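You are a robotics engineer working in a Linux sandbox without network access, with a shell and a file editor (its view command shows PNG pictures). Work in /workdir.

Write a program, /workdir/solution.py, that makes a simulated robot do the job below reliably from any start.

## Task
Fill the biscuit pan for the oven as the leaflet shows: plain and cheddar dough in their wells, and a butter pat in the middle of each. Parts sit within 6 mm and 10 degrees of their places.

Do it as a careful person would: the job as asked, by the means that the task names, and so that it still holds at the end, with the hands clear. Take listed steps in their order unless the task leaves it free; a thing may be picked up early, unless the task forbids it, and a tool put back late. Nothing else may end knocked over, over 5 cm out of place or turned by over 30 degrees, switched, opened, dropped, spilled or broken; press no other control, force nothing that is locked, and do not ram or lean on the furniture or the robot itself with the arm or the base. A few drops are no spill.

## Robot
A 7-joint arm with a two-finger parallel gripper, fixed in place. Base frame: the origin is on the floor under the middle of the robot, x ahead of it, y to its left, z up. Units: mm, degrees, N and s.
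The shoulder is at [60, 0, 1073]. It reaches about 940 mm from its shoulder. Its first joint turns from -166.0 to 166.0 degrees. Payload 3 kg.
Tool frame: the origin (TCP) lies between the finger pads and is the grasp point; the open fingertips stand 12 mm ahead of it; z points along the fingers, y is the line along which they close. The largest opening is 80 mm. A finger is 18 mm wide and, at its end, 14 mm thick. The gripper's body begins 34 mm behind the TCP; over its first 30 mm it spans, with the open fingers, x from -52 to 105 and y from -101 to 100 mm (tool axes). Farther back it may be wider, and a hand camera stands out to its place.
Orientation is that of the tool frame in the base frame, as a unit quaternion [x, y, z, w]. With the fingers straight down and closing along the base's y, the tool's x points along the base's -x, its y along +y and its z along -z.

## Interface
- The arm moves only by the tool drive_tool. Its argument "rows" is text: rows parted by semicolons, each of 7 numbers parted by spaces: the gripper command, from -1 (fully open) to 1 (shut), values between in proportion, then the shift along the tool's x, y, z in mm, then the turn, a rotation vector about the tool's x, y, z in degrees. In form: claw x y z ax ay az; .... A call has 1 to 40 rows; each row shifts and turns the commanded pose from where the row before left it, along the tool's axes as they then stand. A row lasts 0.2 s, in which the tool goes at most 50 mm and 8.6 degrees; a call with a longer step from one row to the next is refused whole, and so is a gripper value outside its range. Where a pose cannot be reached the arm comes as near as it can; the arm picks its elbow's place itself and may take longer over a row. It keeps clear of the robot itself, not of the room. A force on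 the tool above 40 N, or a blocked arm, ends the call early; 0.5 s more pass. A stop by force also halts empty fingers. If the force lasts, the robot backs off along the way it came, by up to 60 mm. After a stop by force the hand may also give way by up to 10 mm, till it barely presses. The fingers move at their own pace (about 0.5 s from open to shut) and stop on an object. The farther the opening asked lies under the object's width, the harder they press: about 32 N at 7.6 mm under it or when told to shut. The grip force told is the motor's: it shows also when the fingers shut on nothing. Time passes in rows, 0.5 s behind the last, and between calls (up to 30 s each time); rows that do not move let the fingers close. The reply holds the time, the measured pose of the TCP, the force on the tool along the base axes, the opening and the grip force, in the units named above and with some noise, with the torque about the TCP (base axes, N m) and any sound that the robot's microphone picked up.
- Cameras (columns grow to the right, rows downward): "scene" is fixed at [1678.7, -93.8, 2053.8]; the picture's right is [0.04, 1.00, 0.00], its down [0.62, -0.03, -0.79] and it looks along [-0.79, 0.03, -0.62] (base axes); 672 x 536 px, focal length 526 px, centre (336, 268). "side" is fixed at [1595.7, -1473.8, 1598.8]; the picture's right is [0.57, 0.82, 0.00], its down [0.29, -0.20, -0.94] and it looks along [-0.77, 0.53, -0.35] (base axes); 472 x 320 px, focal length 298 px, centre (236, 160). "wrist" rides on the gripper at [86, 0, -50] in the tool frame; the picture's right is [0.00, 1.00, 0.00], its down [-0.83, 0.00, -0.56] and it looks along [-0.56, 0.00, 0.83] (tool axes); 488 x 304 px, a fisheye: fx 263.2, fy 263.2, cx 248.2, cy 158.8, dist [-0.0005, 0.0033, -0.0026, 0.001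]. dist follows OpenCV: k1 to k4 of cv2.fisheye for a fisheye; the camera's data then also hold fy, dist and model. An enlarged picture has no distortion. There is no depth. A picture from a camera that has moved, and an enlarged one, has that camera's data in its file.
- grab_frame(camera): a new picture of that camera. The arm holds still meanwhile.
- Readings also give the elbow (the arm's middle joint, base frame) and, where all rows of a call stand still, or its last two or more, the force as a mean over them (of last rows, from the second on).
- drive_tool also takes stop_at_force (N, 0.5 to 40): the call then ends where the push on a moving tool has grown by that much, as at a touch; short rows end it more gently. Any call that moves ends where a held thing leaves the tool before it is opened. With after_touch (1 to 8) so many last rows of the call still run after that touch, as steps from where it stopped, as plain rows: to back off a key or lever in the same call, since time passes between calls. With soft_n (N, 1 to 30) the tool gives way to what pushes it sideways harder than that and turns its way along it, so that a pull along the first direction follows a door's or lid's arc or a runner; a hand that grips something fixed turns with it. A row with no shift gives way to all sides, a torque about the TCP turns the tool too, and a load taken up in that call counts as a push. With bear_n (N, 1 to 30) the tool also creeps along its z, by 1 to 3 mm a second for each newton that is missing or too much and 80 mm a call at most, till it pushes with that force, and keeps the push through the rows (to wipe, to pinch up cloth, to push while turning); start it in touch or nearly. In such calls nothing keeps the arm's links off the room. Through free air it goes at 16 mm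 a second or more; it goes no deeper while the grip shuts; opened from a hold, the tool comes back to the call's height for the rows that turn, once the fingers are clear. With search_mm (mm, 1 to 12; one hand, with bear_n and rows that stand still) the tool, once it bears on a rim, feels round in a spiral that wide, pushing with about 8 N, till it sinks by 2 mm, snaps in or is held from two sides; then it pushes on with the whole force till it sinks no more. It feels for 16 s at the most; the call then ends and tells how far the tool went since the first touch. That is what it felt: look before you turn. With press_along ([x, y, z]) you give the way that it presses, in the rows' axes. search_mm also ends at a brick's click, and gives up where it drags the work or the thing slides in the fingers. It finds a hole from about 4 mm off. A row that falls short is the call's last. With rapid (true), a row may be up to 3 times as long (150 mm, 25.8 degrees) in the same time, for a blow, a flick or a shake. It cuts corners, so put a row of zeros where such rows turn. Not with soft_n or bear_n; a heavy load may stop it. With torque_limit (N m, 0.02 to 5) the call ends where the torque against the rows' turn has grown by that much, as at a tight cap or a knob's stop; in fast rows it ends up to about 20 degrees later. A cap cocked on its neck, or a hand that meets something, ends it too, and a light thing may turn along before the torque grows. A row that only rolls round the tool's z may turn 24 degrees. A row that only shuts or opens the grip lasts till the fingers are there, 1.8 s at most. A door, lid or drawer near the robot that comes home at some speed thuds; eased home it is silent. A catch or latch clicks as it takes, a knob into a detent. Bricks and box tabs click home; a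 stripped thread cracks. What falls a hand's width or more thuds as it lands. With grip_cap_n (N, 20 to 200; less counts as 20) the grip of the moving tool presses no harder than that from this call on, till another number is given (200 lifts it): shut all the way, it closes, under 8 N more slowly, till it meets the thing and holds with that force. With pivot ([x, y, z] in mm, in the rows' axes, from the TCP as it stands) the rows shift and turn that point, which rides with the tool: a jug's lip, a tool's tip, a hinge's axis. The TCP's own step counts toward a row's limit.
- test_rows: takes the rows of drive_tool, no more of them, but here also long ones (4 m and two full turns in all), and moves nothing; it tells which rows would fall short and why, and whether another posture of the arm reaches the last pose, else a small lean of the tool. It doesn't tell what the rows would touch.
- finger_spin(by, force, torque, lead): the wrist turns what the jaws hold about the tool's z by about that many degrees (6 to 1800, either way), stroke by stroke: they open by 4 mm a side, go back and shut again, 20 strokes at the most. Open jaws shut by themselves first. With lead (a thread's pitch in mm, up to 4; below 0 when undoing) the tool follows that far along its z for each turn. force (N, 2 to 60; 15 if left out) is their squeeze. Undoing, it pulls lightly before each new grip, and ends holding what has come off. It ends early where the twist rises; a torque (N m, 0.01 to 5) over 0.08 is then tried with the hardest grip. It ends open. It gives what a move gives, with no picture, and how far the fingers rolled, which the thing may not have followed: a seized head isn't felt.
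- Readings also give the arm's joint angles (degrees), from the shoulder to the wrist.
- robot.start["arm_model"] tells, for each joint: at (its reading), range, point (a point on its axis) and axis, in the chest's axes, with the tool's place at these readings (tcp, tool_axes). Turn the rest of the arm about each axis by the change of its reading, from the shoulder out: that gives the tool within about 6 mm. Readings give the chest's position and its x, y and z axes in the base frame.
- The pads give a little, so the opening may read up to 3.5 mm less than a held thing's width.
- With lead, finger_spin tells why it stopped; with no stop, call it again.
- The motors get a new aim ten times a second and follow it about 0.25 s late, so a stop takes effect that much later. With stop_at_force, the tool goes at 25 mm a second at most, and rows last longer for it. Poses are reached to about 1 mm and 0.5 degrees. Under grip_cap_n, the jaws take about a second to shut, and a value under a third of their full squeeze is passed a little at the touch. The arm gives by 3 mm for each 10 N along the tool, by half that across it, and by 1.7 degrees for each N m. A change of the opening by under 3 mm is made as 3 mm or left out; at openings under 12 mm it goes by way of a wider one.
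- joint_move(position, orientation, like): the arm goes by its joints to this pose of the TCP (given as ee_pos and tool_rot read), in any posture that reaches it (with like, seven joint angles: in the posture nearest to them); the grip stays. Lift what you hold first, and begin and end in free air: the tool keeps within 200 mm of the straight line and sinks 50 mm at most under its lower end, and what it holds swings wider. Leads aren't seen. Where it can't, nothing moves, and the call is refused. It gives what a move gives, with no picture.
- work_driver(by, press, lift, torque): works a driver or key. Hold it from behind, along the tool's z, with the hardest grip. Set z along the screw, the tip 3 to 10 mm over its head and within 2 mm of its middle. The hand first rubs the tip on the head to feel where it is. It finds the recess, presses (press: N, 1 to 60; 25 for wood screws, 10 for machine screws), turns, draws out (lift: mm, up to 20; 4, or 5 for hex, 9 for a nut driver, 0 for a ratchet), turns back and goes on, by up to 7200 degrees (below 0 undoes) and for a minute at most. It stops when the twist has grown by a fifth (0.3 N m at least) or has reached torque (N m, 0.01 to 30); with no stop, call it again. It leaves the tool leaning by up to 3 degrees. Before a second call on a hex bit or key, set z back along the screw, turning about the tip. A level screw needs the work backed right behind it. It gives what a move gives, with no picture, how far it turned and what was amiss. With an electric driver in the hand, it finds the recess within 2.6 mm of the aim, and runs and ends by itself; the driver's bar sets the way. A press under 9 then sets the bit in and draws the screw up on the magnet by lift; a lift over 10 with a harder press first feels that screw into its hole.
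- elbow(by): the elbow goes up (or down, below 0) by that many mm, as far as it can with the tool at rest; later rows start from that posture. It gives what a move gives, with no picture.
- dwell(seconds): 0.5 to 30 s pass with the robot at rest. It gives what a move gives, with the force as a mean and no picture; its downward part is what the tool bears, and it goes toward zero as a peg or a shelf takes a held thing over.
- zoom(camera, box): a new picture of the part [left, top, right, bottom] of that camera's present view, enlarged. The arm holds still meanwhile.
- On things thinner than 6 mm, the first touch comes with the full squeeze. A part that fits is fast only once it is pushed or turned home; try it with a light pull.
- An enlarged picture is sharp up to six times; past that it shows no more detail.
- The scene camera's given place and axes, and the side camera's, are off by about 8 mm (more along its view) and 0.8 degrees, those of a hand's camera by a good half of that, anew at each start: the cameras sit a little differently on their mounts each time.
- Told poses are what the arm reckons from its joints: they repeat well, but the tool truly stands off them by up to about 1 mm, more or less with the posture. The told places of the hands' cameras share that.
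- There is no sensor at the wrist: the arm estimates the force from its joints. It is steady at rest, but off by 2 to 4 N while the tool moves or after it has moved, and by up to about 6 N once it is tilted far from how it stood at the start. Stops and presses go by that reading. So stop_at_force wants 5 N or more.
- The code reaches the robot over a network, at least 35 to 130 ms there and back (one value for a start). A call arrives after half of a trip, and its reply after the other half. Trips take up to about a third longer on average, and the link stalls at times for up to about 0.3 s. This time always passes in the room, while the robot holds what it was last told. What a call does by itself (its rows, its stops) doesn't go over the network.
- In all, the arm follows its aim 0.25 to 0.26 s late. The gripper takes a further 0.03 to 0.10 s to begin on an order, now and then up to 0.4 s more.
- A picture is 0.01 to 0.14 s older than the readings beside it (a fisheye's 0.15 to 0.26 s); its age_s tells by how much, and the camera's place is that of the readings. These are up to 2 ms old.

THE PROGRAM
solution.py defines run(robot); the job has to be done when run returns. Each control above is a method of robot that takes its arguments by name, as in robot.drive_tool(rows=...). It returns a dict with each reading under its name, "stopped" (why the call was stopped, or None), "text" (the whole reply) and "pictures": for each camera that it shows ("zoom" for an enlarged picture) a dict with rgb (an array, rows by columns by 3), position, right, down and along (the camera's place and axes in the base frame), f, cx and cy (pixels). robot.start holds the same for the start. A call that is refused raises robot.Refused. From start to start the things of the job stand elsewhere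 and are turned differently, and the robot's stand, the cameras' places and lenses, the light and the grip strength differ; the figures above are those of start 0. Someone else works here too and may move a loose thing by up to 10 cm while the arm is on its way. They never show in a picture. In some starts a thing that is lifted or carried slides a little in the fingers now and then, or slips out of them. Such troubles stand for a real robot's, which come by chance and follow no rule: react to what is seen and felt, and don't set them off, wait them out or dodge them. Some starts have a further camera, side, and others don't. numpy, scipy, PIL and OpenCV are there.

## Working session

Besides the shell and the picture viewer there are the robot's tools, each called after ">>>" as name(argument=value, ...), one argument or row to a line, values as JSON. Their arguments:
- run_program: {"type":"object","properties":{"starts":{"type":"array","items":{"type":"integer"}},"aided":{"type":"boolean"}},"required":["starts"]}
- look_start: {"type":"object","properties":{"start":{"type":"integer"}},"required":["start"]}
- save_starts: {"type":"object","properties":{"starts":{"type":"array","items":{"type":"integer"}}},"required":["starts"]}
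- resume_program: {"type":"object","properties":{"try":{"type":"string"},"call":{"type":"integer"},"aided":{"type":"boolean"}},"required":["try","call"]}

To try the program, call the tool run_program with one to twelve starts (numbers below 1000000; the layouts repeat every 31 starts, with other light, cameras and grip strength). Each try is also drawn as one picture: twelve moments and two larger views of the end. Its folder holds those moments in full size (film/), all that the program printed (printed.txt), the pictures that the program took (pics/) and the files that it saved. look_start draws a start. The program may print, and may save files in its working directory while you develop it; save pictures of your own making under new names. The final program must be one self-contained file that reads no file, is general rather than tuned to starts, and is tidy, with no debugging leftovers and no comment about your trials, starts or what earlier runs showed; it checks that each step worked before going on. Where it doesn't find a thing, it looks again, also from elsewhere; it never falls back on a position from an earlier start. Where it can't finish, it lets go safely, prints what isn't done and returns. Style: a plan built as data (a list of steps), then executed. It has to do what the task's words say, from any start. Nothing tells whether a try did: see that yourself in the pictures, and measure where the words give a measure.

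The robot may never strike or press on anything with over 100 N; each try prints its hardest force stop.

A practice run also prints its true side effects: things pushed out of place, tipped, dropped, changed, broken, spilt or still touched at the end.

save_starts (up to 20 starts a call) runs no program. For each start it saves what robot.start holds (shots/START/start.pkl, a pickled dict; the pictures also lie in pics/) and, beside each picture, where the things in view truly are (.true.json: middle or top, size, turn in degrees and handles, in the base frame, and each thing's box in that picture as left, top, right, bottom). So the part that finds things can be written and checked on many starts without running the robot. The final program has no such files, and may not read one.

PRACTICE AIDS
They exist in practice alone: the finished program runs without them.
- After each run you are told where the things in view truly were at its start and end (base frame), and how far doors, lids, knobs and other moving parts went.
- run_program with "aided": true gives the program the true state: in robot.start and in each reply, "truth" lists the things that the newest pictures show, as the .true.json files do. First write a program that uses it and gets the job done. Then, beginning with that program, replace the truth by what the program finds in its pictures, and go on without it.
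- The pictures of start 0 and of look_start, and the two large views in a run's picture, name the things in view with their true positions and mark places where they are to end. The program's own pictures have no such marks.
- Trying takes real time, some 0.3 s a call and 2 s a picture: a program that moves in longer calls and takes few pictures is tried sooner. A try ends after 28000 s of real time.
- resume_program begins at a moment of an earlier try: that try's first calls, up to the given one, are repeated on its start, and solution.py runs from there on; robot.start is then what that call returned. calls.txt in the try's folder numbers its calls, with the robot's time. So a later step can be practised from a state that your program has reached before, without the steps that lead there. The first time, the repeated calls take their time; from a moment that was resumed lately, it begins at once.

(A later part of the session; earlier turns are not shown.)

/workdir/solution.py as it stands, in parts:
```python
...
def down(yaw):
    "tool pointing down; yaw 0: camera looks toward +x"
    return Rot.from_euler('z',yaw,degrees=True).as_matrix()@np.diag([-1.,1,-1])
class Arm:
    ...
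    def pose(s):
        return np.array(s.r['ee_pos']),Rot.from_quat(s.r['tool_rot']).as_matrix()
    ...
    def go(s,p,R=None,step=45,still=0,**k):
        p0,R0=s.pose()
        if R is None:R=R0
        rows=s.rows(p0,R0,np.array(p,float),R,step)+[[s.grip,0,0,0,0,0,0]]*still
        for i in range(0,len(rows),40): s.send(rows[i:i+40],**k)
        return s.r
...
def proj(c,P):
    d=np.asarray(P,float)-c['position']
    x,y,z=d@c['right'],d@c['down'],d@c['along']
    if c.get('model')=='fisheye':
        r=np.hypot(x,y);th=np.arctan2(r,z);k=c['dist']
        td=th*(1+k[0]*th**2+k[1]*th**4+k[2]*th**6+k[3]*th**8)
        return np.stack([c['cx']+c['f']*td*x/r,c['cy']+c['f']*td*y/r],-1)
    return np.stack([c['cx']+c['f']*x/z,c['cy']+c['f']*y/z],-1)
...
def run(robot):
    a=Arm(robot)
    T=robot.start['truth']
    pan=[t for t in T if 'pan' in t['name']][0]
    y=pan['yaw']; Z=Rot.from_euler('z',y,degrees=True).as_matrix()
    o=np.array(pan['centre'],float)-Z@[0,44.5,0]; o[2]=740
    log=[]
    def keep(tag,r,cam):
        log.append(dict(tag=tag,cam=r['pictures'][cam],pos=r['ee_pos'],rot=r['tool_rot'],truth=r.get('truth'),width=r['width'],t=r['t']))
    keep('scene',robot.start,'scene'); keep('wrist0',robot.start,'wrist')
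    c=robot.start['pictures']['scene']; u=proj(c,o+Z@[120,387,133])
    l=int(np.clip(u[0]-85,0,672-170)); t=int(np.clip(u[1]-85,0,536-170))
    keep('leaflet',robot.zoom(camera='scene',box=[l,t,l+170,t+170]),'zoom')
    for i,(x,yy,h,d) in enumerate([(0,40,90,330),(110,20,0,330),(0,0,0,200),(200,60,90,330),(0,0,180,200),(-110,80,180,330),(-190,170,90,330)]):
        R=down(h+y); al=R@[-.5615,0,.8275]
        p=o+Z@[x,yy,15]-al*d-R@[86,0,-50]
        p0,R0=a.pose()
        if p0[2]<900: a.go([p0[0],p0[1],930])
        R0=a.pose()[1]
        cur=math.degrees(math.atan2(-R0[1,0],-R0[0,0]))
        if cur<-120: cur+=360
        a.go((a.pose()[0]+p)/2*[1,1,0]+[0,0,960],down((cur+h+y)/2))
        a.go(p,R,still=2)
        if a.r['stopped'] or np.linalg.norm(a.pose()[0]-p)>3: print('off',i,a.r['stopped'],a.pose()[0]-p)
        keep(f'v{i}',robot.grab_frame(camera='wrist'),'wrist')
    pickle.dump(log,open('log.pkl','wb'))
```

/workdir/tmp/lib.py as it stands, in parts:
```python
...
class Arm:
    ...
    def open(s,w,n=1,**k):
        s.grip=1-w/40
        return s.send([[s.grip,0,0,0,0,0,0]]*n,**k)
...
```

>>> run_program(
  starts=[31,32,33,34,35,36,37,38,39,40,41,42],
  aided=true,
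)

```text
start 31: the program crashed; ended at 0 s after 1 calls; force stops 0; side effects: none; picture: runs/013_start31/film.png
truly, at the start (base frame, mm): cast iron biscuit pan middle [470.0, 404.0, 748.0], turned 0.0 degrees; plain dough round middle [654.0, 262.0, 762.0], turned 87.0 degrees; butter pat middle [330.0, 363.0, 746.0], turned -176.0 degrees; plain dough round middle [724.0, 379.0, 762.0], turned -130.0 degrees; butter pat middle [267.0, 461.0, 753.0], turned 1.0 degrees; cheddar dough round middle [729.0, 258.0, 762.0], turned -12.0 degrees; butter pat middle [323.0, 488.0, 753.0], turned -1.0 degrees; plain dough round middle [724.0, 464.0, 762.0], turned -30.0 degrees; butter pat middle [267.0, 515.0, 753.0], turned 2.0 degrees; cheddar dough round middle [623.0, 346.0, 762.0], turned -175.0 degrees; butter pat middle [323.0, 542.0, 753.0], turned -3.0 degrees; plain dough round middle [639.0, 431.0, 762.0], turned -172.0 degrees; butter pat middle [267.0, 569.0, 753.0], turned 3.0 degrees; cheddar dough round middle [655.0, 555.0, 760.0], turned 105.0 degrees; butter pat middle [323.0, 596.0, 753.0], turned -4.0 degrees
truly, at the end (base frame, mm): cast iron biscuit pan middle [470.0, 404.0, 748.0], turned 0.0 degrees; plain dough round middle [654.0, 262.0, 762.0], turned 87.0 degrees; butter pat middle [330.0, 363.0, 746.0], turned -176.0 degrees; plain dough round middle [724.0, 379.0, 762.0], turned -130.0 degrees; butter pat middle [267.0, 461.0, 753.0], turned 1.0 degrees; cheddar dough round middle [729.0, 258.0, 762.0], turned -12.0 degrees; butter pat middle [323.0, 488.0, 753.0], turned -1.0 degrees; plain dough round middle [724.0, 464.0, 762.0], turned -30.0 degrees; butter pat middle [267.0, 515.0, 753.0], turned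 2.0 degrees; cheddar dough round middle [623.0, 346.0, 762.0], turned -175.0 degrees; butter pat middle [323.0, 542.0, 753.0], turned -3.0 degrees; plain dough round middle [639.0, 431.0, 762.0], turned -172.0 degrees; butter pat middle [267.0, 569.0, 753.0], turned 3.0 degrees; cheddar dough round middle [655.0, 555.0, 760.0], turned 105.0 degrees; butter pat middle [323.0, 596.0, 753.0], turned -4.0 degrees
Traceback (most recent call last):
  File "solution.py", line 66, in run
    keep('leaflet',robot.zoom(camera='scene',box=[l,t,l+170,t+170]),'zoom')
    ~~~~^^^^^^^^^^^^^^^^^^^^^^^^^^^^^^^^^^^^^^^^^^^^^^^^^^^^^^^^^^^^^^^^^^^
  File "solution.py", line 62, in keep
    log.append(dict(tag=tag,cam=r['pictures'][cam],pos=r['ee_pos'],rot=r['tool_rot'],truth=r.get('truth'),width=r['width'],t=r['t']))
                                                       ~^^^^^^^^^^
KeyError: 'ee_pos'

start 32: the program crashed; ended at 0 s after 1 calls; force stops 0; side effects: none; picture: runs/013_start32/film.png
truly, at the start (base frame, mm): cast iron biscuit pan middle [470.0, 354.0, 748.0], turned 0.0 degrees; plain dough round middle [736.0, 188.0, 762.0], turned -86.0 degrees; butter pat middle [316.0, 318.0, 746.0], turned -12.0 degrees; plain dough round middle [719.0, 343.0, 762.0], turned -127.0 degrees; butter pat middle [267.0, 411.0, 753.0], turned 1.0 degrees; cheddar dough round middle [621.0, 181.0, 762.0], turned -176.0 degrees; butter pat middle [323.0, 438.0, 753.0], turned -1.0 degrees; plain dough round middle [714.0, 428.0, 762.0], turned -27.0 degrees; butter pat middle [267.0, 465.0, 753.0], turned 2.0 degrees; cheddar dough round middle [624.0, 274.0, 762.0], turned 83.0 degrees; butter pat middle [323.0, 492.0, 753.0], turned -3.0 degrees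; plain dough round middle [633.0, 380.0, 762.0], turned 73.0 degrees; butter pat middle [207.0, 518.0, 746.0], turned -63.0 degrees; cheddar dough round middle [632.0, 505.0, 762.0], turned -86.0 degrees; butter pat middle [323.0, 546.0, 753.0], turned -4.0 degrees; butter slab middle [295.0, 465.0, 743.0], turned 0.0 degrees
truly, at the end (base frame, mm): cast iron biscuit pan middle [470.0, 354.0, 748.0], turned 0.0 degrees; plain dough round middle [736.0, 188.0, 762.0], turned -86.0 degrees; butter pat middle [316.0, 318.0, 746.0], turned -12.0 degrees; plain dough round middle [719.0, 343.0, 762.0], turned -127.0 degrees; butter pat middle [267.0, 411.0, 753.0], turned 1.0 degrees; cheddar dough round middle [621.0, 181.0, 762.0], turned -176.0 degrees; butter pat middle [323.0, 438.0, 753.0], turned -1.0 degrees; plain dough round middle [714.0, 428.0, 762.0], turned -27.0 degrees; butter pat middle [267.0, 465.0, 753.0], turned 2.0 degrees; cheddar dough round middle [624.0, 274.0, 762.0], turned 83.0 degrees; butter pat middle [323.0, 492.0, 753.0], turned -3.0 degrees; plain dough round middle [633.0, 380.0, 762.0], turned 73.0 degrees; butter pat middle [207.0, 518.0, 746.0], turned -63.0 degrees; cheddar dough round middle [632.0, 505.0, 762.0], turned -86.0 degrees; butter pat middle [323.0, 546.0, 753.0], turned -4.0 degrees; butter slab middle [295.0, 465.0, 743.0], turned 0.0 degrees
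Traceback (most recent call last):
  File "solution.py", line 66, in run
    keep('leaflet',robot.zoom(camera='scene',box=[l,t,l+170,t+170]),'zoom')
    ~~~~^^^^^^^^^^^^^^^^^^^^^^^^^^^^^^^^^^^^^^^^^^^^^^^^^^^^^^^^^^^^^^^^^^^
  File "solution.py", line 62, in keep
    log.append(dict(tag=tag,cam=r['pictures'][cam],pos=r['ee_pos'],rot=r['tool_rot'],truth=r.get('truth'),width=r['width'],t=r['t']))
                                                       ~^^^^^^^^^^
KeyError: 'ee_pos'

start 33: the program crashed; ended at 0 s after 1 calls; force stops 0; side effects: none; picture: runs/013_start33/film.png
truly, at the start (base frame, mm): cast iron biscuit pan middle [520.0, 404.0, 748.0], turned 0.0 degrees; plain dough round middle [677.0, 196.0, 759.0], turned -101.0 degrees; butter pat middle [371.0, 418.0, 753.0], turned -42.0 degrees; plain dough round middle [774.0, 379.0, 762.0], turned -130.0 degrees; butter pat middle [306.0, 449.0, 753.0], turned 4.0 degrees; cheddar dough round middle [787.0, 200.0, 759.0], turned -148.0 degrees; butter pat middle [360.0, 479.0, 753.0], turned 2.0 degrees; plain dough round middle [774.0, 464.0, 762.0], turned -30.0 degrees; butter pat middle [302.0, 502.0, 753.0], turned 6.0 degrees; cheddar dough round middle [580.0, 207.0, 754.0], turned 169.0 degrees; butter pat middle [357.0, 533.0, 753.0], turned 1.0 degrees; plain dough round middle [709.0, 593.0, 754.0], turned 6.0 degrees; butter pat middle [263.0, 564.0, 750.0], turned 2.0 degrees; cheddar dough round middle [690.0, 507.0, 762.0], turned 120.0 degrees; butter pat middle [353.0, 587.0, 753.0], turned 0.0 degrees; butter slab middle [330.0, 504.0, 743.0], turned 3.0 degrees
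truly, at the end (base frame, mm): cast iron biscuit pan middle [520.0, 404.0, 748.0], turned 0.0 degrees; plain dough round middle [677.0, 196.0, 759.0], turned -101.0 degrees; butter pat middle [371.0, 418.0, 753.0], turned -42.0 degrees; plain dough round middle [774.0, 379.0, 762.0], turned -130.0 degrees; butter pat middle [306.0, 449.0, 753.0], turned 4.0 degrees; cheddar dough round middle [787.0, 200.0, 759.0], turned -148.0 degrees; butter pat middle [360.0, 479.0, 753.0], turned 2.0 degrees; plain dough round middle [774.0, 464.0, 762.0], turned -30.0 degrees; butter pat middle [302.0, 502.0, 753.0], turned 6.0 degrees; cheddar dough round middle [580.0, 207.0, 754.0], turned 169.0 degrees; butter pat middle [357.0, 533.0, 753.0], turned 1.0 degrees; plain dough round middle [709.0, 593.0, 754.0], turned 6.0 degrees; butter pat middle [263.0, 564.0, 750.0], turned 2.0 degrees; cheddar dough round middle [690.0, 507.0, 762.0], turned 120.0 degrees; butter pat middle [353.0, 587.0, 753.0], turned 0.0 degrees; butter slab middle [330.0, 504.0, 743.0], turned 3.0 degrees
Traceback (most recent call last):
  File "solution.py", line 66, in run
    keep('leaflet',robot.zoom(camera='scene',box=[l,t,l+170,t+170]),'zoom')
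    ~~~~^^^^^^^^^^^^^^^^^^^^^^^^^^^^^^^^^^^^^^^^^^^^^^^^^^^^^^^^^^^^^^^^^^^
  File "solution.py", line 62, in keep
    log.append(dict(tag=tag,cam=r['pictures'][cam],pos=r['ee_pos'],rot=r['tool_rot'],truth=r.get('truth'),width=r['width'],t=r['t']))
                                                       ~^^^^^^^^^^
KeyError: 'ee_pos'

start 34: the program crashed; ended at 0 s after 1 calls; force stops 0; side effects: none; picture: runs/013_start34/film.png
truly, at the start (base frame, mm): cast iron biscuit pan middle [370.0, 354.0, 748.0], turned 0.0 degrees; plain dough round middle [596.0, 178.0, 760.0], turned -133.0 degrees; plain dough round middle [646.0, 537.0, 758.0], turned 180.0 degrees; butter pat middle [167.0, 411.0, 753.0], turned 1.0 degrees; cheddar dough round middle [408.0, 154.0, 754.0], turned -88.0 degrees; butter pat middle [223.0, 438.0, 753.0], turned -1.0 degrees; plain dough round middle [642.0, 410.0, 762.0], turned -7.0 degrees; butter pat middle [167.0, 465.0, 753.0], turned 2.0 degrees; cheddar dough round middle [591.0, 309.0, 762.0], turned -126.0 degrees; butter pat middle [223.0, 492.0, 753.0], turned -3.0 degrees; plain dough round middle [546.0, 398.0, 762.0], turned 67.0 degrees; butter pat middle [167.0, 519.0, 753.0], turned 3.0 degrees; cheddar dough round middle [560.0, 511.0, 762.0], turned 158.0 degrees; butter pat middle [223.0, 546.0, 753.0], turned -4.0 degrees; pastry board middle [585.0, 354.0, 744.0], turned -3.0 degrees; red measuring spoon middle [743.0, 180.0, 746.0], turned -90.0 degrees
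truly, at the end (base frame, mm): cast iron biscuit pan middle [370.0, 354.0, 748.0], turned 0.0 degrees; plain dough round middle [596.0, 178.0, 760.0], turned -133.0 degrees; plain dough round middle [646.0, 537.0, 758.0], turned 180.0 degrees; butter pat middle [167.0, 411.0, 753.0], turned 1.0 degrees; cheddar dough round middle [408.0, 154.0, 754.0], turned -88.0 degrees; butter pat middle [223.0, 438.0, 753.0], turned -1.0 degrees; plain dough round middle [642.0, 410.0, 762.0], turned -7.0 degrees; butter pat middle [167.0, 465.0, 753.0], turned 2.0 degrees; cheddar dough round middle [591.0, 309.0, 762.0], turned -126.0 degrees; butter pat middle [223.0, 492.0, 753.0], turned -3.0 degrees; plain dough round middle [546.0, 398.0, 762.0], turned 67.0 degrees; butter pat middle [167.0, 519.0, 753.0], turned 3.0 degrees; cheddar dough round middle [560.0, 511.0, 762.0], turned 158.0 degrees; butter pat middle [223.0, 546.0, 753.0], turned -4.0 degrees; pastry board middle [585.0, 354.0, 744.0], turned -3.0 degrees; red measuring spoon middle [743.0, 180.0, 746.0], turned -90.0 degrees
Traceback (most recent call last):
  File "solution.py", line 66, in run
    keep('leaflet',robot.zoom(camera='scene',box=[l,t,l+170,t+170]),'zoom')
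    ~~~~^^^^^^^^^^^^^^^^^^^^^^^^^^^^^^^^^^^^^^^^^^^^^^^^^^^^^^^^^^^^^^^^^^^
  File "solution.py", line 62, in keep
    log.append(dict(tag=tag,cam=r['pictures'][cam],pos=r['ee_pos'],rot=r['tool_rot'],truth=r.get('truth'),width=r['width'],t=r['t']))
                                                       ~^^^^^^^^^^
KeyError: 'ee_pos'

start 35: the program crashed; ended at 0 s after 1 calls; force stops 0; side effects: none; picture: runs/013_start35/film.png
truly, at the start (base frame, mm): cast iron biscuit pan middle [374.0, 358.0, 748.0], turned -1.0 degrees; plain dough round middle [547.0, 228.0, 762.0], turned 179.0 degrees; butter pat middle [204.0, 315.0, 746.0], turned 16.0 degrees; plain dough round middle [549.0, 300.0, 762.0], turned -4.0 degrees; butter pat middle [159.0, 415.0, 753.0], turned 3.0 degrees; cheddar dough round middle [631.0, 269.0, 762.0], turned -81.0 degrees; butter pat middle [214.0, 444.0, 753.0], turned 1.0 degrees; plain dough round middle [638.0, 486.0, 762.0], turned 5.0 degrees; butter pat middle [157.0, 469.0, 753.0], turned 4.0 degrees; cheddar dough round middle [624.0, 179.0, 760.0], turned 145.0 degrees; butter pat middle [212.0, 498.0, 753.0], turned 0.0 degrees; plain dough round middle [549.0, 398.0, 762.0], turned 69.0 degrees; butter pat middle [155.0, 523.0, 753.0], turned 5.0 degrees; cheddar dough round middle [551.0, 498.0, 762.0], turned 50.0 degrees; butter pat middle [210.0, 552.0, 753.0], turned -2.0 degrees; pastry board middle [591.0, 355.0, 744.0], turned -1.0 degrees
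truly, at the end (base frame, mm): cast iron biscuit pan middle [374.0, 358.0, 748.0], turned -1.0 degrees; plain dough round middle [547.0, 228.0, 762.0], turned 179.0 degrees; butter pat middle [204.0, 315.0, 746.0], turned 16.0 degrees; plain dough round middle [549.0, 300.0, 762.0], turned -4.0 degrees; butter pat middle [159.0, 415.0, 753.0], turned 3.0 degrees; cheddar dough round middle [631.0, 269.0, 762.0], turned -81.0 degrees; butter pat middle [214.0, 444.0, 753.0], turned 1.0 degrees; plain dough round middle [638.0, 486.0, 762.0], turned 5.0 degrees; butter pat middle [157.0, 469.0, 753.0], turned 4.0 degrees; cheddar dough round middle [624.0, 179.0, 760.0], turned 145.0 degrees; butter pat middle [212.0, 498.0, 753.0], turned 0.0 degrees; plain dough round middle [549.0, 398.0, 762.0], turned 69.0 degrees; butter pat middle [155.0, 523.0, 753.0], turned 5.0 degrees; cheddar dough round middle [551.0, 498.0, 762.0], turned 50.0 degrees; butter pat middle [210.0, 552.0, 753.0], turned -2.0 degrees; pastry board middle [591.0, 355.0, 744.0], turned -1.0 degrees
Traceback (most recent call last):
  File "solution.py", line 66, in run
    keep('leaflet',robot.zoom(camera='scene',box=[l,t,l+170,t+170]),'zoom')
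    ~~~~^^^^^^^^^^^^^^^^^^^^^^^^^^^^^^^^^^^^^^^^^^^^^^^^^^^^^^^^^^^^^^^^^^^
  File "solution.py", line 62, in keep
    log.append(dict(tag=tag,cam=r['pictures'][cam],pos=r['ee_pos'],rot=r['tool_rot'],truth=r.get('truth'),width=r['width'],t=r['t']))
                                                       ~^^^^^^^^^^
KeyError: 'ee_pos'

start 36: the program crashed; ended at 0 s after 1 calls; force stops 0; side effects: none; picture: runs/013_start36/film.png
truly, at the start (base frame, mm): cast iron biscuit pan middle [370.0, 354.0, 748.0], turned 0.0 degrees; plain dough round middle [527.0, 280.0, 762.0], turned 1.0 degrees; butter pat middle [234.0, 277.0, 746.0], turned -170.0 degrees; plain dough round middle [624.0, 329.0, 762.0], turned -130.0 degrees; butter pat middle [166.0, 356.0, 751.0], turned -28.0 degrees; cheddar dough round middle [624.0, 244.0, 762.0], turned -80.0 degrees; butter pat middle [223.0, 438.0, 753.0], turned -1.0 degrees; plain dough round middle [612.0, 435.0, 762.0], turned 27.0 degrees; butter pat middle [167.0, 465.0, 753.0], turned 2.0 degrees; cheddar dough round middle [520.0, 461.0, 762.0], turned -169.0 degrees; butter pat middle [223.0, 492.0, 753.0], turned -3.0 degrees; plain dough round middle [620.0, 144.0, 759.0], turned 114.0 degrees; butter pat middle [167.0, 519.0, 753.0], turned 3.0 degrees; cheddar dough round middle [537.0, 536.0, 754.0], turned 177.0 degrees; butter pat middle [223.0, 546.0, 753.0], turned -4.0 degrees; pastry board middle [582.0, 330.0, 744.0], turned 0.0 degrees
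truly, at the end (base frame, mm): cast iron biscuit pan middle [370.0, 354.0, 748.0], turned 0.0 degrees; plain dough round middle [527.0, 280.0, 762.0], turned 1.0 degrees; butter pat middle [234.0, 277.0, 746.0], turned -170.0 degrees; plain dough round middle [624.0, 329.0, 762.0], turned -130.0 degrees; butter pat middle [166.0, 356.0, 751.0], turned -28.0 degrees; cheddar dough round middle [624.0, 244.0, 762.0], turned -80.0 degrees; butter pat middle [223.0, 438.0, 753.0], turned -1.0 degrees; plain dough round middle [612.0, 435.0, 762.0], turned 27.0 degrees; butter pat middle [167.0, 465.0, 753.0], turned 2.0 degrees; cheddar dough round middle [520.0, 461.0, 762.0], turned -169.0 degrees; butter pat middle [223.0, 492.0, 753.0], turned -3.0 degrees; plain dough round middle [620.0, 144.0, 759.0], turned 114.0 degrees; butter pat middle [167.0, 519.0, 753.0], turned 3.0 degrees; cheddar dough round middle [537.0, 536.0, 754.0], turned 177.0 degrees; butter pat middle [223.0, 546.0, 753.0], turned -4.0 degrees; pastry board middle [582.0, 330.0, 744.0], turned 0.0 degrees
Traceback (most recent call last):
  File "solution.py", line 66, in run
    keep('leaflet',robot.zoom(camera='scene',box=[l,t,l+170,t+170]),'zoom')
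    ~~~~^^^^^^^^^^^^^^^^^^^^^^^^^^^^^^^^^^^^^^^^^^^^^^^^^^^^^^^^^^^^^^^^^^^
  File "solution.py", line 62, in keep
    log.append(dict(tag=tag,cam=r['pictures'][cam],pos=r['ee_pos'],rot=r['tool_rot'],truth=r.get('truth'),width=r['width'],t=r['t']))
                                                       ~^^^^^^^^^^
KeyError: 'ee_pos'

start 37: the program crashed; ended at 0 s after 1 calls; force stops 0; side effects: none; picture: runs/013_start37/film.png
truly, at the start (base frame, mm): cast iron biscuit pan middle [618.0, -117.0, 748.0], turned -45.0 degrees; plain dough round middle [596.0, -376.0, 760.0], turned -26.0 degrees; butter pat middle [478.0, -21.0, 746.0], turned -78.0 degrees; plain dough round middle [780.0, -314.0, 762.0], turned -175.0 degrees; butter pat middle [501.0, 84.0, 753.0], turned -43.0 degrees; cheddar dough round middle [720.0, -374.0, 762.0], turned -125.0 degrees; butter pat middle [560.0, 65.0, 753.0], turned -45.0 degrees; plain dough round middle [878.0, -236.0, 762.0], turned 20.0 degrees; butter pat middle [538.0, 123.0, 753.0], turned -42.0 degrees; cheddar dough round middle [691.0, -285.0, 762.0], turned -25.0 degrees; butter pat middle [597.0, 104.0, 753.0], turned -46.0 degrees; plain dough round middle [751.0, -225.0, 762.0], turned 25.0 degrees; butter pat middle [576.0, 162.0, 753.0], turned -40.0 degrees; cheddar dough round middle [865.0, -118.0, 754.0], turned 1.0 degrees; butter pat middle [635.0, 143.0, 753.0], turned -47.0 degrees
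truly, at the end (base frame, mm): cast iron biscuit pan middle [618.0, -117.0, 748.0], turned -45.0 degrees; plain dough round middle [596.0, -376.0, 760.0], turned -26.0 degrees; butter pat middle [478.0, -21.0, 746.0], turned -78.0 degrees; plain dough round middle [780.0, -314.0, 762.0], turned -175.0 degrees; butter pat middle [501.0, 84.0, 753.0], turned -43.0 degrees; cheddar dough round middle [720.0, -374.0, 762.0], turned -125.0 degrees; butter pat middle [560.0, 65.0, 753.0], turned -45.0 degrees; plain dough round middle [878.0, -236.0, 762.0], turned 20.0 degrees; butter pat middle [538.0, 123.0, 753.0], turned -42.0 degrees; cheddar dough round middle [691.0, -285.0, 762.0], turned -25.0 degrees; butter pat middle [597.0, 104.0, 753.0], turned -46.0 degrees; plain dough round middle [751.0, -225.0, 762.0], turned 25.0 degrees; butter pat middle [576.0, 162.0, 753.0], turned -40.0 degrees; cheddar dough round middle [865.0, -118.0, 754.0], turned 1.0 degrees; butter pat middle [635.0, 143.0, 753.0], turned -47.0 degrees
Traceback (most recent call last):
  File "solution.py", line 66, in run
    keep('leaflet',robot.zoom(camera='scene',box=[l,t,l+170,t+170]),'zoom')
    ~~~~^^^^^^^^^^^^^^^^^^^^^^^^^^^^^^^^^^^^^^^^^^^^^^^^^^^^^^^^^^^^^^^^^^^
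  File "solution.py", line 62, in keep
    log.append(dict(tag=tag,cam=r['pictures'][cam],pos=r['ee_pos'],rot=r['tool_rot'],truth=r.get('truth'),width=r['width'],t=r['t']))
                                                       ~^^^^^^^^^^
KeyError: 'ee_pos'

start 38: the program crashed; ended at 0 s after 1 calls; force stops 0; side effects: none; picture: runs/013_start38/film.png
truly, at the start (base frame, mm): cast iron biscuit pan middle [470.0, 354.0, 748.0], turned 0.0 degrees; plain dough round middle [640.0, 202.0, 762.0], turned 180.0 degrees; butter pat middle [322.0, 289.0, 746.0], turned 117.0 degrees; plain dough round middle [742.0, 315.0, 762.0], turned -87.0 degrees; butter pat middle [252.0, 411.0, 753.0], turned 5.0 degrees; cheddar dough round middle [740.0, 183.0, 762.0], turned 168.0 degrees; butter pat middle [305.0, 442.0, 753.0], turned 3.0 degrees; plain dough round middle [724.0, 414.0, 762.0], turned -30.0 degrees; butter pat middle [247.0, 465.0, 753.0], turned 7.0 degrees; cheddar dough round middle [540.0, 163.0, 754.0], turned 89.0 degrees; butter pat middle [301.0, 496.0, 753.0], turned 2.0 degrees; plain dough round middle [630.0, 292.0, 762.0], turned 171.0 degrees; butter pat middle [243.0, 519.0, 753.0], turned 8.0 degrees; cheddar dough round middle [633.0, 492.0, 762.0], turned -88.0 degrees; butter pat middle [297.0, 550.0, 753.0], turned 1.0 degrees; butter slab middle [275.0, 467.0, 743.0], turned 4.0 degrees
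truly, at the end (base frame, mm): cast iron biscuit pan middle [470.0, 354.0, 748.0], turned 0.0 degrees; plain dough round middle [640.0, 202.0, 762.0], turned 180.0 degrees; butter pat middle [322.0, 289.0, 746.0], turned 117.0 degrees; plain dough round middle [742.0, 315.0, 762.0], turned -87.0 degrees; butter pat middle [252.0, 411.0, 753.0], turned 5.0 degrees; cheddar dough round middle [740.0, 183.0, 762.0], turned 168.0 degrees; butter pat middle [305.0, 442.0, 753.0], turned 3.0 degrees; plain dough round middle [724.0, 414.0, 762.0], turned -30.0 degrees; butter pat middle [247.0, 465.0, 753.0], turned 7.0 degrees; cheddar dough round middle [540.0, 163.0, 754.0], turned 89.0 degrees; butter pat middle [301.0, 496.0, 753.0], turned 2.0 degrees; plain dough round middle [630.0, 292.0, 762.0], turned 171.0 degrees; butter pat middle [243.0, 519.0, 753.0], turned 8.0 degrees; cheddar dough round middle [633.0, 492.0, 762.0], turned -88.0 degrees; butter pat middle [297.0, 550.0, 753.0], turned 1.0 degrees; butter slab middle [275.0, 467.0, 743.0], turned 4.0 degrees
Traceback (most recent call last):
  File "solution.py", line 66, in run
    keep('leaflet',robot.zoom(camera='scene',box=[l,t,l+170,t+170]),'zoom')
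    ~~~~^^^^^^^^^^^^^^^^^^^^^^^^^^^^^^^^^^^^^^^^^^^^^^^^^^^^^^^^^^^^^^^^^^^
  File "solution.py", line 62, in keep
    log.append(dict(tag=tag,cam=r['pictures'][cam],pos=r['ee_pos'],rot=r['tool_rot'],truth=r.get('truth'),width=r['width'],t=r['t']))
                                                       ~^^^^^^^^^^
KeyError: 'ee_pos'

start 39: the program crashed; ended at 0 s after 1 calls; force stops 0; side effects: none; picture: runs/013_start39/film.png
truly, at the start (base frame, mm): cast iron biscuit pan middle [420.0, 354.0, 748.0], turned 0.0 degrees; plain dough round middle [587.0, 287.0, 762.0], turned -38.0 degrees; butter pat middle [247.0, 295.0, 746.0], turned -49.0 degrees; plain dough round middle [680.0, 341.0, 762.0], turned -131.0 degrees; butter pat middle [212.0, 410.0, 753.0], turned 6.0 degrees; cheddar dough round middle [683.0, 199.0, 762.0], turned -100.0 degrees; butter pat middle [265.0, 442.0, 753.0], turned 4.0 degrees; plain dough round middle [457.0, 141.0, 754.0], turned 143.0 degrees; butter pat middle [207.0, 464.0, 753.0], turned 8.0 degrees; cheddar dough round middle [595.0, 525.0, 759.0], turned 155.0 degrees; butter pat middle [274.0, 490.0, 753.0], turned 100.0 degrees; plain dough round middle [597.0, 384.0, 762.0], turned 69.0 degrees; butter pat middle [201.0, 517.0, 753.0], turned 9.0 degrees; cheddar dough round middle [684.0, 441.0, 762.0], turned -50.0 degrees; butter pat middle [254.0, 550.0, 753.0], turned 2.0 degrees; butter slab middle [235.0, 466.0, 743.0], turned 6.0 degrees
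truly, at the end (base frame, mm): cast iron biscuit pan middle [420.0, 354.0, 748.0], turned 0.0 degrees; plain dough round middle [587.0, 287.0, 762.0], turned -38.0 degrees; butter pat middle [247.0, 295.0, 746.0], turned -49.0 degrees; plain dough round middle [680.0, 341.0, 762.0], turned -131.0 degrees; butter pat middle [212.0, 410.0, 753.0], turned 6.0 degrees; cheddar dough round middle [683.0, 199.0, 762.0], turned -100.0 degrees; butter pat middle [265.0, 442.0, 753.0], turned 4.0 degrees; plain dough round middle [457.0, 141.0, 754.0], turned 143.0 degrees; butter pat middle [207.0, 464.0, 753.0], turned 8.0 degrees; cheddar dough round middle [595.0, 525.0, 759.0], turned 155.0 degrees; butter pat middle [274.0, 490.0, 753.0], turned 100.0 degrees; plain dough round middle [597.0, 384.0, 762.0], turned 69.0 degrees; butter pat middle [201.0, 517.0, 753.0], turned 9.0 degrees; cheddar dough round middle [684.0, 441.0, 762.0], turned -50.0 degrees; butter pat middle [254.0, 550.0, 753.0], turned 2.0 degrees; butter slab middle [235.0, 466.0, 743.0], turned 6.0 degrees
Traceback (most recent call last):
  File "solution.py", line 66, in run
    keep('leaflet',robot.zoom(camera='scene',box=[l,t,l+170,t+170]),'zoom')
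    ~~~~^^^^^^^^^^^^^^^^^^^^^^^^^^^^^^^^^^^^^^^^^^^^^^^^^^^^^^^^^^^^^^^^^^^
  File "solution.py", line 62, in keep
    log.append(dict(tag=tag,cam=r['pictures'][cam],pos=r['ee_pos'],rot=r['tool_rot'],truth=r.get('truth'),width=r['width'],t=r['t']))
                                                       ~^^^^^^^^^^
KeyError: 'ee_pos'

start 40: the program crashed; ended at 0 s after 1 calls; force stops 0; side effects: none; picture: runs/013_start40/film.png
truly, at the start (base frame, mm): cast iron biscuit pan middle [470.0, 354.0, 748.0], turned 0.0 degrees; plain dough round middle [565.0, 128.0, 754.0], turned -42.0 degrees; butter pat middle [296.0, 320.0, 746.0], turned -90.0 degrees; plain dough round middle [727.0, 325.0, 762.0], turned -128.0 degrees; butter pat middle [282.0, 407.0, 753.0], turned -116.0 degrees; cheddar dough round middle [729.0, 184.0, 762.0], turned 86.0 degrees; butter pat middle [323.0, 438.0, 753.0], turned -1.0 degrees; plain dough round middle [736.0, 417.0, 762.0], turned 168.0 degrees; butter pat middle [275.0, 474.0, 753.0], turned 103.0 degrees; cheddar dough round middle [634.0, 256.0, 762.0], turned -90.0 degrees; butter pat middle [323.0, 492.0, 753.0], turned -3.0 degrees; plain dough round middle [636.0, 394.0, 762.0], turned 3.0 degrees; butter pat middle [204.0, 506.0, 746.0], turned -66.0 degrees; cheddar dough round middle [644.0, 478.0, 762.0], turned 163.0 degrees; butter pat middle [323.0, 546.0, 753.0], turned -4.0 degrees; butter slab middle [295.0, 465.0, 743.0], turned 0.0 degrees
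truly, at the end (base frame, mm): cast iron biscuit pan middle [470.0, 354.0, 748.0], turned 0.0 degrees; plain dough round middle [565.0, 128.0, 754.0], turned -42.0 degrees; butter pat middle [296.0, 320.0, 746.0], turned -90.0 degrees; plain dough round middle [727.0, 325.0, 762.0], turned -128.0 degrees; butter pat middle [282.0, 407.0, 753.0], turned -116.0 degrees; cheddar dough round middle [729.0, 184.0, 762.0], turned 86.0 degrees; butter pat middle [323.0, 438.0, 753.0], turned -1.0 degrees; plain dough round middle [736.0, 417.0, 762.0], turned 168.0 degrees; butter pat middle [275.0, 474.0, 753.0], turned 103.0 degrees; cheddar dough round middle [634.0, 256.0, 762.0], turned -90.0 degrees; butter pat middle [323.0, 492.0, 753.0], turned -3.0 degrees; plain dough round middle [636.0, 394.0, 762.0], turned 3.0 degrees; butter pat middle [204.0, 506.0, 746.0], turned -66.0 degrees; cheddar dough round middle [644.0, 478.0, 762.0], turned 163.0 degrees; butter pat middle [323.0, 546.0, 753.0], turned -4.0 degrees; butter slab middle [295.0, 465.0, 743.0], turned 0.0 degrees
Traceback (most recent call last):
  File "solution.py", line 66, in run
    keep('leaflet',robot.zoom(camera='scene',box=[l,t,l+170,t+170]),'zoom')
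    ~~~~^^^^^^^^^^^^^^^^^^^^^^^^^^^^^^^^^^^^^^^^^^^^^^^^^^^^^^^^^^^^^^^^^^^
  File "solution.py", line 62, in keep
    log.append(dict(tag=tag,cam=r['pictures'][cam],pos=r['ee_pos'],rot=r['tool_rot'],truth=r.get('truth'),width=r['width'],t=r['t']))
                                                       ~^^^^^^^^^^
KeyError: 'ee_pos'

start 41: the program crashed; ended at 0 s after 1 calls; force stops 0; side effects: none; picture: runs/013_start41/film.png
truly, at the start (base frame, mm): cast iron biscuit pan middle [520.0, 404.0, 748.0], turned 0.0 degrees; plain dough round middle [763.0, 222.0, 761.0], turned -98.0 degrees; butter pat middle [360.0, 368.0, 746.0], turned 50.0 degrees; plain dough round middle [708.0, 357.0, 762.0], turned 92.0 degrees; butter pat middle [311.0, 439.0, 753.0], turned 176.0 degrees; cheddar dough round middle [780.0, 309.0, 762.0], turned -82.0 degrees; butter pat middle [373.0, 488.0, 753.0], turned -1.0 degrees; plain dough round middle [785.0, 479.0, 762.0], turned -32.0 degrees; butter pat middle [317.0, 515.0, 753.0], turned 2.0 degrees; cheddar dough round middle [693.0, 238.0, 762.0], turned 175.0 degrees; butter pat middle [373.0, 542.0, 753.0], turned -3.0 degrees; plain dough round middle [700.0, 439.0, 762.0], turned 68.0 degrees; butter pat middle [289.0, 568.0, 752.0], turned 69.0 degrees; cheddar dough round middle [739.0, 574.0, 760.0], turned -79.0 degrees; butter pat middle [373.0, 596.0, 753.0], turned -4.0 degrees; butter slab middle [345.0, 515.0, 743.0], turned 0.0 degrees
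truly, at the end (base frame, mm): cast iron biscuit pan middle [520.0, 404.0, 748.0], turned 0.0 degrees; plain dough round middle [763.0, 222.0, 761.0], turned -98.0 degrees; butter pat middle [360.0, 368.0, 746.0], turned 50.0 degrees; plain dough round middle [708.0, 357.0, 762.0], turned 92.0 degrees; butter pat middle [311.0, 439.0, 753.0], turned 176.0 degrees; cheddar dough round middle [780.0, 309.0, 762.0], turned -82.0 degrees; butter pat middle [373.0, 488.0, 753.0], turned -1.0 degrees; plain dough round middle [785.0, 479.0, 762.0], turned -32.0 degrees; butter pat middle [317.0, 515.0, 753.0], turned 2.0 degrees; cheddar dough round middle [693.0, 238.0, 762.0], turned 175.0 degrees; butter pat middle [373.0, 542.0, 753.0], turned -3.0 degrees; plain dough round middle [700.0, 439.0, 762.0], turned 68.0 degrees; butter pat middle [289.0, 568.0, 752.0], turned 69.0 degrees; cheddar dough round middle [739.0, 574.0, 760.0], turned -79.0 degrees; butter pat middle [373.0, 596.0, 753.0], turned -4.0 degrees; butter slab middle [345.0, 515.0, 743.0], turned 0.0 degrees
Traceback (most recent call last):
  File "solution.py", line 66, in run
    keep('leaflet',robot.zoom(camera='scene',box=[l,t,l+170,t+170]),'zoom')
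    ~~~~^^^^^^^^^^^^^^^^^^^^^^^^^^^^^^^^^^^^^^^^^^^^^^^^^^^^^^^^^^^^^^^^^^^
  File "solution.py", line 62, in keep
    log.append(dict(tag=tag,cam=r['pictures'][cam],pos=r['ee_pos'],rot=r['tool_rot'],truth=r.get('truth'),width=r['width'],t=r['t']))
                                                       ~^^^^^^^^^^
KeyError: 'ee_pos'

start 42: the program crashed; ended at 0 s after 1 calls; force stops 0; side effects: none; picture: runs/013_start42/film.png
truly, at the start (base frame, mm): cast iron biscuit pan middle [520.0, 354.0, 748.0], turned 0.0 degrees; plain dough round middle [693.0, 216.0, 762.0], turned -179.0 degrees; butter pat middle [348.0, 367.0, 753.0], turned 164.0 degrees; plain dough round middle [775.0, 344.0, 762.0], turned -129.0 degrees; butter pat middle [303.0, 404.0, 753.0], turned 0.0 degrees; cheddar dough round middle [781.0, 192.0, 762.0], turned -114.0 degrees; butter pat middle [359.0, 430.0, 753.0], turned -2.0 degrees; plain dough round middle [774.0, 429.0, 762.0], turned -29.0 degrees; butter pat middle [303.0, 458.0, 753.0], turned 1.0 degrees; cheddar dough round middle [692.0, 301.0, 762.0], turned 21.0 degrees; butter pat middle [360.0, 484.0, 753.0], turned -3.0 degrees; plain dough round middle [690.0, 386.0, 762.0], turned 71.0 degrees; butter pat middle [317.0, 528.0, 753.0], turned 53.0 degrees; cheddar dough round middle [766.0, 527.0, 759.0], turned 159.0 degrees; butter pat middle [395.0, 553.0, 750.0], turned 12.0 degrees; butter slab middle [331.0, 457.0, 743.0], turned -1.0 degrees
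truly, at the end (base frame, mm): cast iron biscuit pan middle [520.0, 354.0, 748.0], turned 0.0 degrees; plain dough round middle [693.0, 216.0, 762.0], turned -179.0 degrees; butter pat middle [348.0, 367.0, 753.0], turned 164.0 degrees; plain dough round middle [775.0, 344.0, 762.0], turned -129.0 degrees; butter pat middle [303.0, 404.0, 753.0], turned 0.0 degrees; cheddar dough round middle [781.0, 192.0, 762.0], turned -114.0 degrees; butter pat middle [359.0, 430.0, 753.0], turned -2.0 degrees; plain dough round middle [774.0, 429.0, 762.0], turned -29.0 degrees; butter pat middle [303.0, 458.0, 753.0], turned 1.0 degrees; cheddar dough round middle [692.0, 301.0, 762.0], turned 21.0 degrees; butter pat middle [360.0, 484.0, 753.0], turned -3.0 degrees; plain dough round middle [690.0, 386.0, 762.0], turned 71.0 degrees; butter pat middle [317.0, 528.0, 753.0], turned 53.0 degrees; cheddar dough round middle [766.0, 527.0, 759.0], turned 159.0 degrees; butter pat middle [395.0, 553.0, 750.0], turned 12.0 degrees; butter slab middle [331.0, 457.0, 743.0], turned -1.0 degrees
Traceback (most recent call last):
  File "solution.py", line 66, in run
    keep('leaflet',robot.zoom(camera='scene',box=[l,t,l+170,t+170]),'zoom')
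    ~~~~^^^^^^^^^^^^^^^^^^^^^^^^^^^^^^^^^^^^^^^^^^^^^^^^^^^^^^^^^^^^^^^^^^^
  File "solution.py", line 62, in keep
    log.append(dict(tag=tag,cam=r['pictures'][cam],pos=r['ee_pos'],rot=r['tool_rot'],truth=r.get('truth'),width=r['width'],t=r['t']))
                                                       ~^^^^^^^^^^
KeyError: 'ee_pos'
```

```bash
cd /workdir; rm -rf runs/013_*; sed -i "s/pos=r\['ee_pos'\],rot=r\['tool_rot'\],truth=r.get('truth'),width=r\['width'\],t=r\['t'\]/pos=a.r['ee_pos'],rot=a.r['tool_rot'],truth=r.get('truth'),width=a.r['width'],keys=list(r)/" solution.py; grep -n "log.append" solution.py
```

```text
62:        log.append(dict(tag=tag,cam=r['pictures'][cam],pos=a.r['ee_pos'],rot=a.r['tool_rot'],truth=r.get('truth'),width=a.r['width'],keys=list(r)))
```

>>> run_program(
  starts=[31],
  aided=true,
)

```text
start 31: the program ran to its end; ended at 27 s after 24 calls; force stops 0; side effects: none; picture: runs/014_start31/film.png
truly, at the start (base frame, mm): cast iron biscuit pan middle [470.0, 404.0, 748.0], turned 0.0 degrees; plain dough round middle [654.0, 262.0, 762.0], turned 87.0 degrees; butter pat middle [330.0, 363.0, 746.0], turned -176.0 degrees; plain dough round middle [724.0, 379.0, 762.0], turned -130.0 degrees; butter pat middle [267.0, 461.0, 753.0], turned 1.0 degrees; cheddar dough round middle [729.0, 258.0, 762.0], turned -12.0 degrees; butter pat middle [323.0, 488.0, 753.0], turned -1.0 degrees; plain dough round middle [724.0, 464.0, 762.0], turned -30.0 degrees; butter pat middle [267.0, 515.0, 753.0], turned 2.0 degrees; cheddar dough round middle [623.0, 346.0, 762.0], turned -175.0 degrees; butter pat middle [323.0, 542.0, 753.0], turned -3.0 degrees; plain dough round middle [639.0, 431.0, 762.0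], turned -172.0 degrees; butter pat middle [267.0, 569.0, 753.0], turned 3.0 degrees; cheddar dough round middle [655.0, 555.0, 760.0], turned 105.0 degrees; butter pat middle [323.0, 596.0, 753.0], turned -4.0 degrees
truly, at the end (base frame, mm): cast iron biscuit pan middle [470.0, 404.0, 748.0], turned 0.0 degrees; plain dough round middle [654.0, 262.0, 762.0], turned 87.0 degrees; butter pat middle [330.0, 363.0, 746.0], turned -176.0 degrees; plain dough round middle [724.0, 379.0, 762.0], turned -130.0 degrees; butter pat middle [267.0, 461.0, 753.0], turned 1.0 degrees; cheddar dough round middle [729.0, 258.0, 762.0], turned -12.0 degrees; butter pat middle [323.0, 488.0, 753.0], turned -1.0 degrees; plain dough round middle [724.0, 464.0, 762.0], turned -30.0 degrees; butter pat middle [267.0, 515.0, 753.0], turned 2.0 degrees; cheddar dough round middle [623.0, 346.0, 762.0], turned -175.0 degrees; butter pat middle [323.0, 542.0, 753.0], turned -3.0 degrees; plain dough round middle [639.0, 431.0, 762.0], turned -172.0 degrees; butter pat middle [267.0, 569.0, 753.0], turned 3.0 degrees; cheddar dough round middle [655.0, 555.0, 760.0], turned 105.0 degrees; butter pat middle [323.0, 596.0, 753.0], turned -4.0 degrees; butter slab middle [295.0, 515.0, 743.0], turned 0.0 degrees
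```

```bash
cd /workdir; python3 - <<'E'
import pickle,cv2,numpy as np
L=pickle.load(open('runs/014_start31/log.pkl','rb'))
for l in L: print(l['tag'],l['keys'][:6],l['cam']['rgb'].shape,l['cam'].get('age_s'),None if l['truth'] is None else [t['name'][:6] for t in l['truth']])
print(L[3]['truth'][0:3])
g=[cv2.resize(l['cam']['rgb'],(488,304))[...,::-1] for l in L[2:]]
cv2.imwrite('tmp/a.png',np.vstack([np.hstack(g[i:i+4]) for i in (0,4)]))
E
```

```text
scene ['stopped', 'text', 't', 'ee_pos', 'tool_rot', 'force'] (536, 672, 3) 0.107 ['cast i', 'plain ', 'butter', 'plain ', 'butter', 'chedda', 'butter', 'plain ', 'butter', 'chedda', 'butter', 'plain ', 'butter', 'chedda', 'butter']
wrist0 ['stopped', 'text', 't', 'ee_pos', 'tool_rot', 'force'] (304, 488, 3) 0.196 ['cast i', 'plain ', 'butter', 'plain ', 'butter', 'chedda', 'butter', 'plain ', 'butter', 'chedda', 'butter', 'plain ', 'butter', 'chedda', 'butter']
leaflet ['stopped', 'text', '3.15 times; it has an f, cx and cy of its own', 'truth', 'pictures'] (536, 672, 3) 0.1 ['cast i', 'plain ', 'butter', 'plain ', 'butter', 'chedda', 'butter', 'plain ', 'butter', 'chedda', 'butter', 'plain ', 'butter', 'chedda', 'butter']
v0 ['stopped', 'text', 'taken', 'truth', 'pictures'] (304, 488, 3) 0.177 ['cast i', 'plain ', 'butter', 'plain ', 'butter', 'chedda', 'butter', 'plain ', 'butter', 'chedda', 'butter', 'plain ', 'butter', 'chedda', 'butter', 'pastry']
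v1 ['stopped', 'text', 'taken', 'truth', 'pictures'] (304, 488, 3) 0.179 ['cast i', 'plain ', 'butter', 'plain ', 'butter', 'chedda', 'butter', 'plain ', 'butter', 'chedda', 'butter', 'plain ', 'butter', 'chedda', 'butter', 'pastry']
v2 ['stopped', 'text', 'taken', 'truth', 'pictures'] (304, 488, 3) 0.183 ['cast i', 'plain ', 'butter', 'plain ', 'butter', 'chedda', 'butter', 'plain ', 'butter', 'chedda', 'butter', 'plain ', 'butter', 'chedda', 'butter', 'butter']
v3 ['stopped', 'text', 'taken', 'truth', 'pictures'] (304, 488, 3) 0.189 ['cast i', 'plain ', 'butter', 'plain ', 'butter', 'chedda', 'butter', 'plain ', 'butter', 'chedda', 'butter', 'plain ', 'butter', 'chedda', 'butter', 'pastry']
v4 ['stopped', 'text', 'taken', 'truth', 'pictures'] (304, 488, 3) 0.2 ['cast i', 'plain ', 'butter', 'plain ', 'butter', 'chedda', 'butter', 'plain ', 'butter', 'chedda', 'butter', 'plain ', 'butter', 'chedda', 'butter', 'pastry']
v5 ['stopped', 'text', 'taken', 'truth', 'pictures'] (304, 488, 3) 0.199 ['cast i', 'plain ', 'butter', 'plain ', 'butter', 'chedda', 'butter', 'plain ', 'butter', 'chedda', 'butter', 'plain ', 'butter', 'chedda', 'butter', 'butter']
v6 ['stopped', 'text', 'taken', 'truth', 'pictures'] (304, 488, 3) 0.19 ['cast i', 'plain ', 'butter', 'plain ', 'butter', 'chedda', 'butter', 'plain ', 'butter', 'chedda', 'butter', 'plain ', 'butter', 'chedda', 'butter', 'butter']
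[{'name': 'cast iron biscuit pan', 'centre': [470.0, 404.0, 748.0], 'size': [212.0, 301.0, 17.0], 'yaw': 0.0, 'tilt': 0, 'foot_top_z': [740.0, 757.0]}, {'name': 'plain dough round', 'centre': [654.0, 262.0, 762.0], 'size': [54.0, 54.0, 28.0], 'yaw': 87.0, 'tilt': 0, 'foot_top_z': [748.0, 776.0]}, {'name': 'butter pat', 'centre': [330.0, 363.0, 746.0], 'size': [24.0, 24.0, 13.0], 'yaw': -176.0, 'tilt': 0, 'foot_top_z': [740.0, 753.0]}]
```

View /workdir/tmp/a.png

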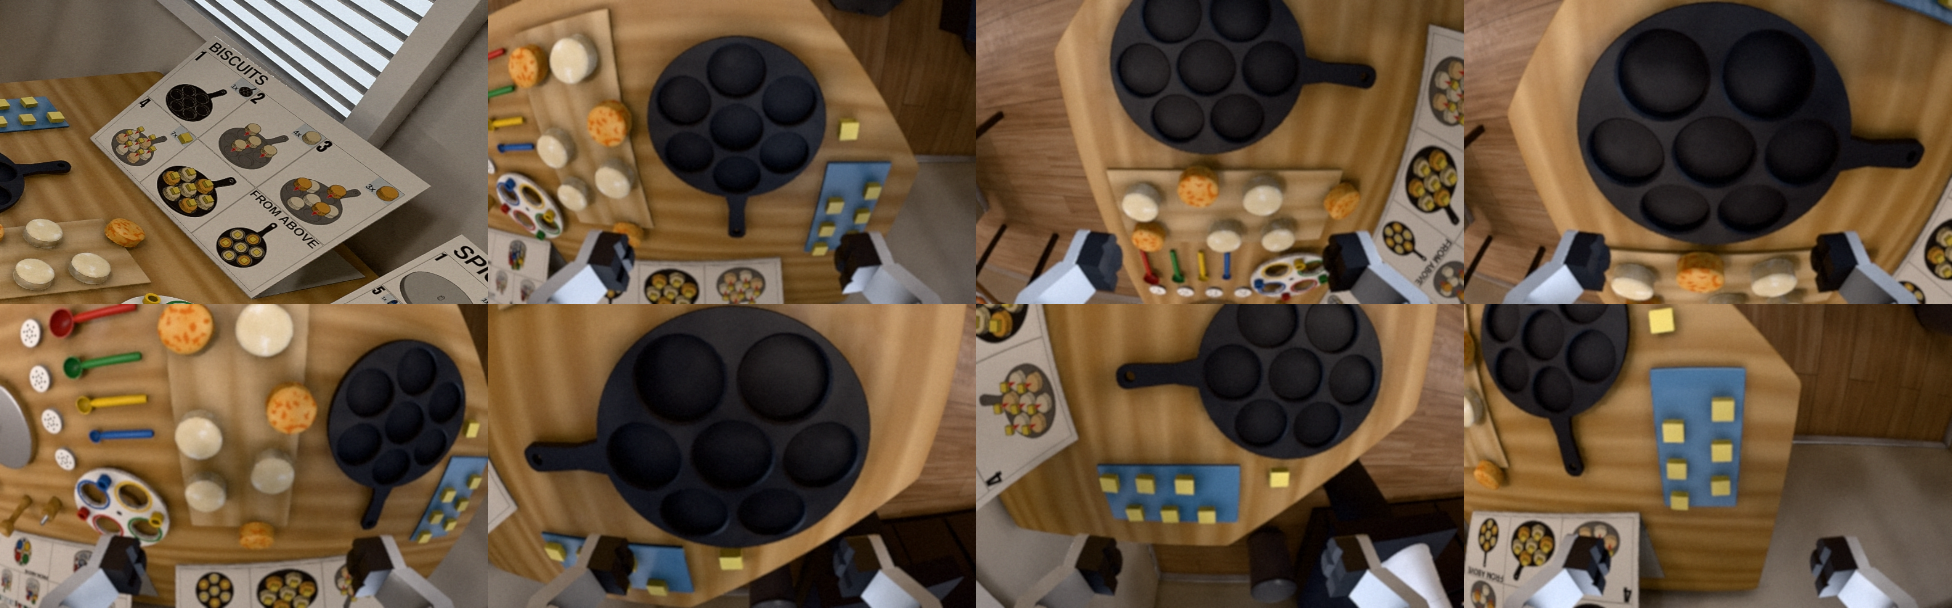

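```bash
cd /workdir; python3 - <<'E'
s=open('solution.py').read()
s=s.replace("    pickle.dump(log,open('log.pkl','wb'))",'''    def close(t,R,h,half):
        c=np.array(t['centre'],float); p=c-R[:,2]*h
        rel=Z.T@(p-o)
        if rel[1]>280: p=p-Z@[0,rel[1]-280,0]
        a.go(p,R,still=2)
        pp,RR=a.pose()
        cam=dict(log[1]['cam']); cam.update(position=pp+RR@[86,0,-50],right=RR[:,1],down=RR@[-.8275,0,-.5615],along=RR@[-.5615,0,.8275])
        u=proj(cam,c); n=int(2*half*263/np.linalg.norm(cam['position']-c))
        l=int(np.clip(u[0]-n/2,0,488-n)); tt=int(np.clip(u[1]-n/2,0,304-n))
        keep('close',robot.zoom(camera='wrist',box=[l,tt,l+n,tt+n]),'zoom'); log[-1]['target']=t
    T=log[-1]['truth']
    for t in [t for t in T if t['name']=='butter pat']: close(t,down(90+y),75,40)
    a.go(a.pose()[0]*[1,1,0]+[0,0,900]); a.go(o+[0,0,180],down(140+y))
    for t in [t for t in T if 'dough' in t['name']]:
        c=t['centre']; az=math.degrees(math.atan2(c[1],c[0]-60)); r=math.hypot(c[0]-60,c[1])
        ln=float(np.clip((r-770)/4,0,25)); ax=np.array([math.sin(math.radians(az)),-math.cos(math.radians(az)),0])
        close(t,Rot.from_rotvec(ax*ln,degrees=True).as_matrix()@down(az+150),100,60)
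    pickle.dump(log,open('log.pkl','wb'))''')
open('solution.py','w').write(s)
E
```

```text
(no output)
```

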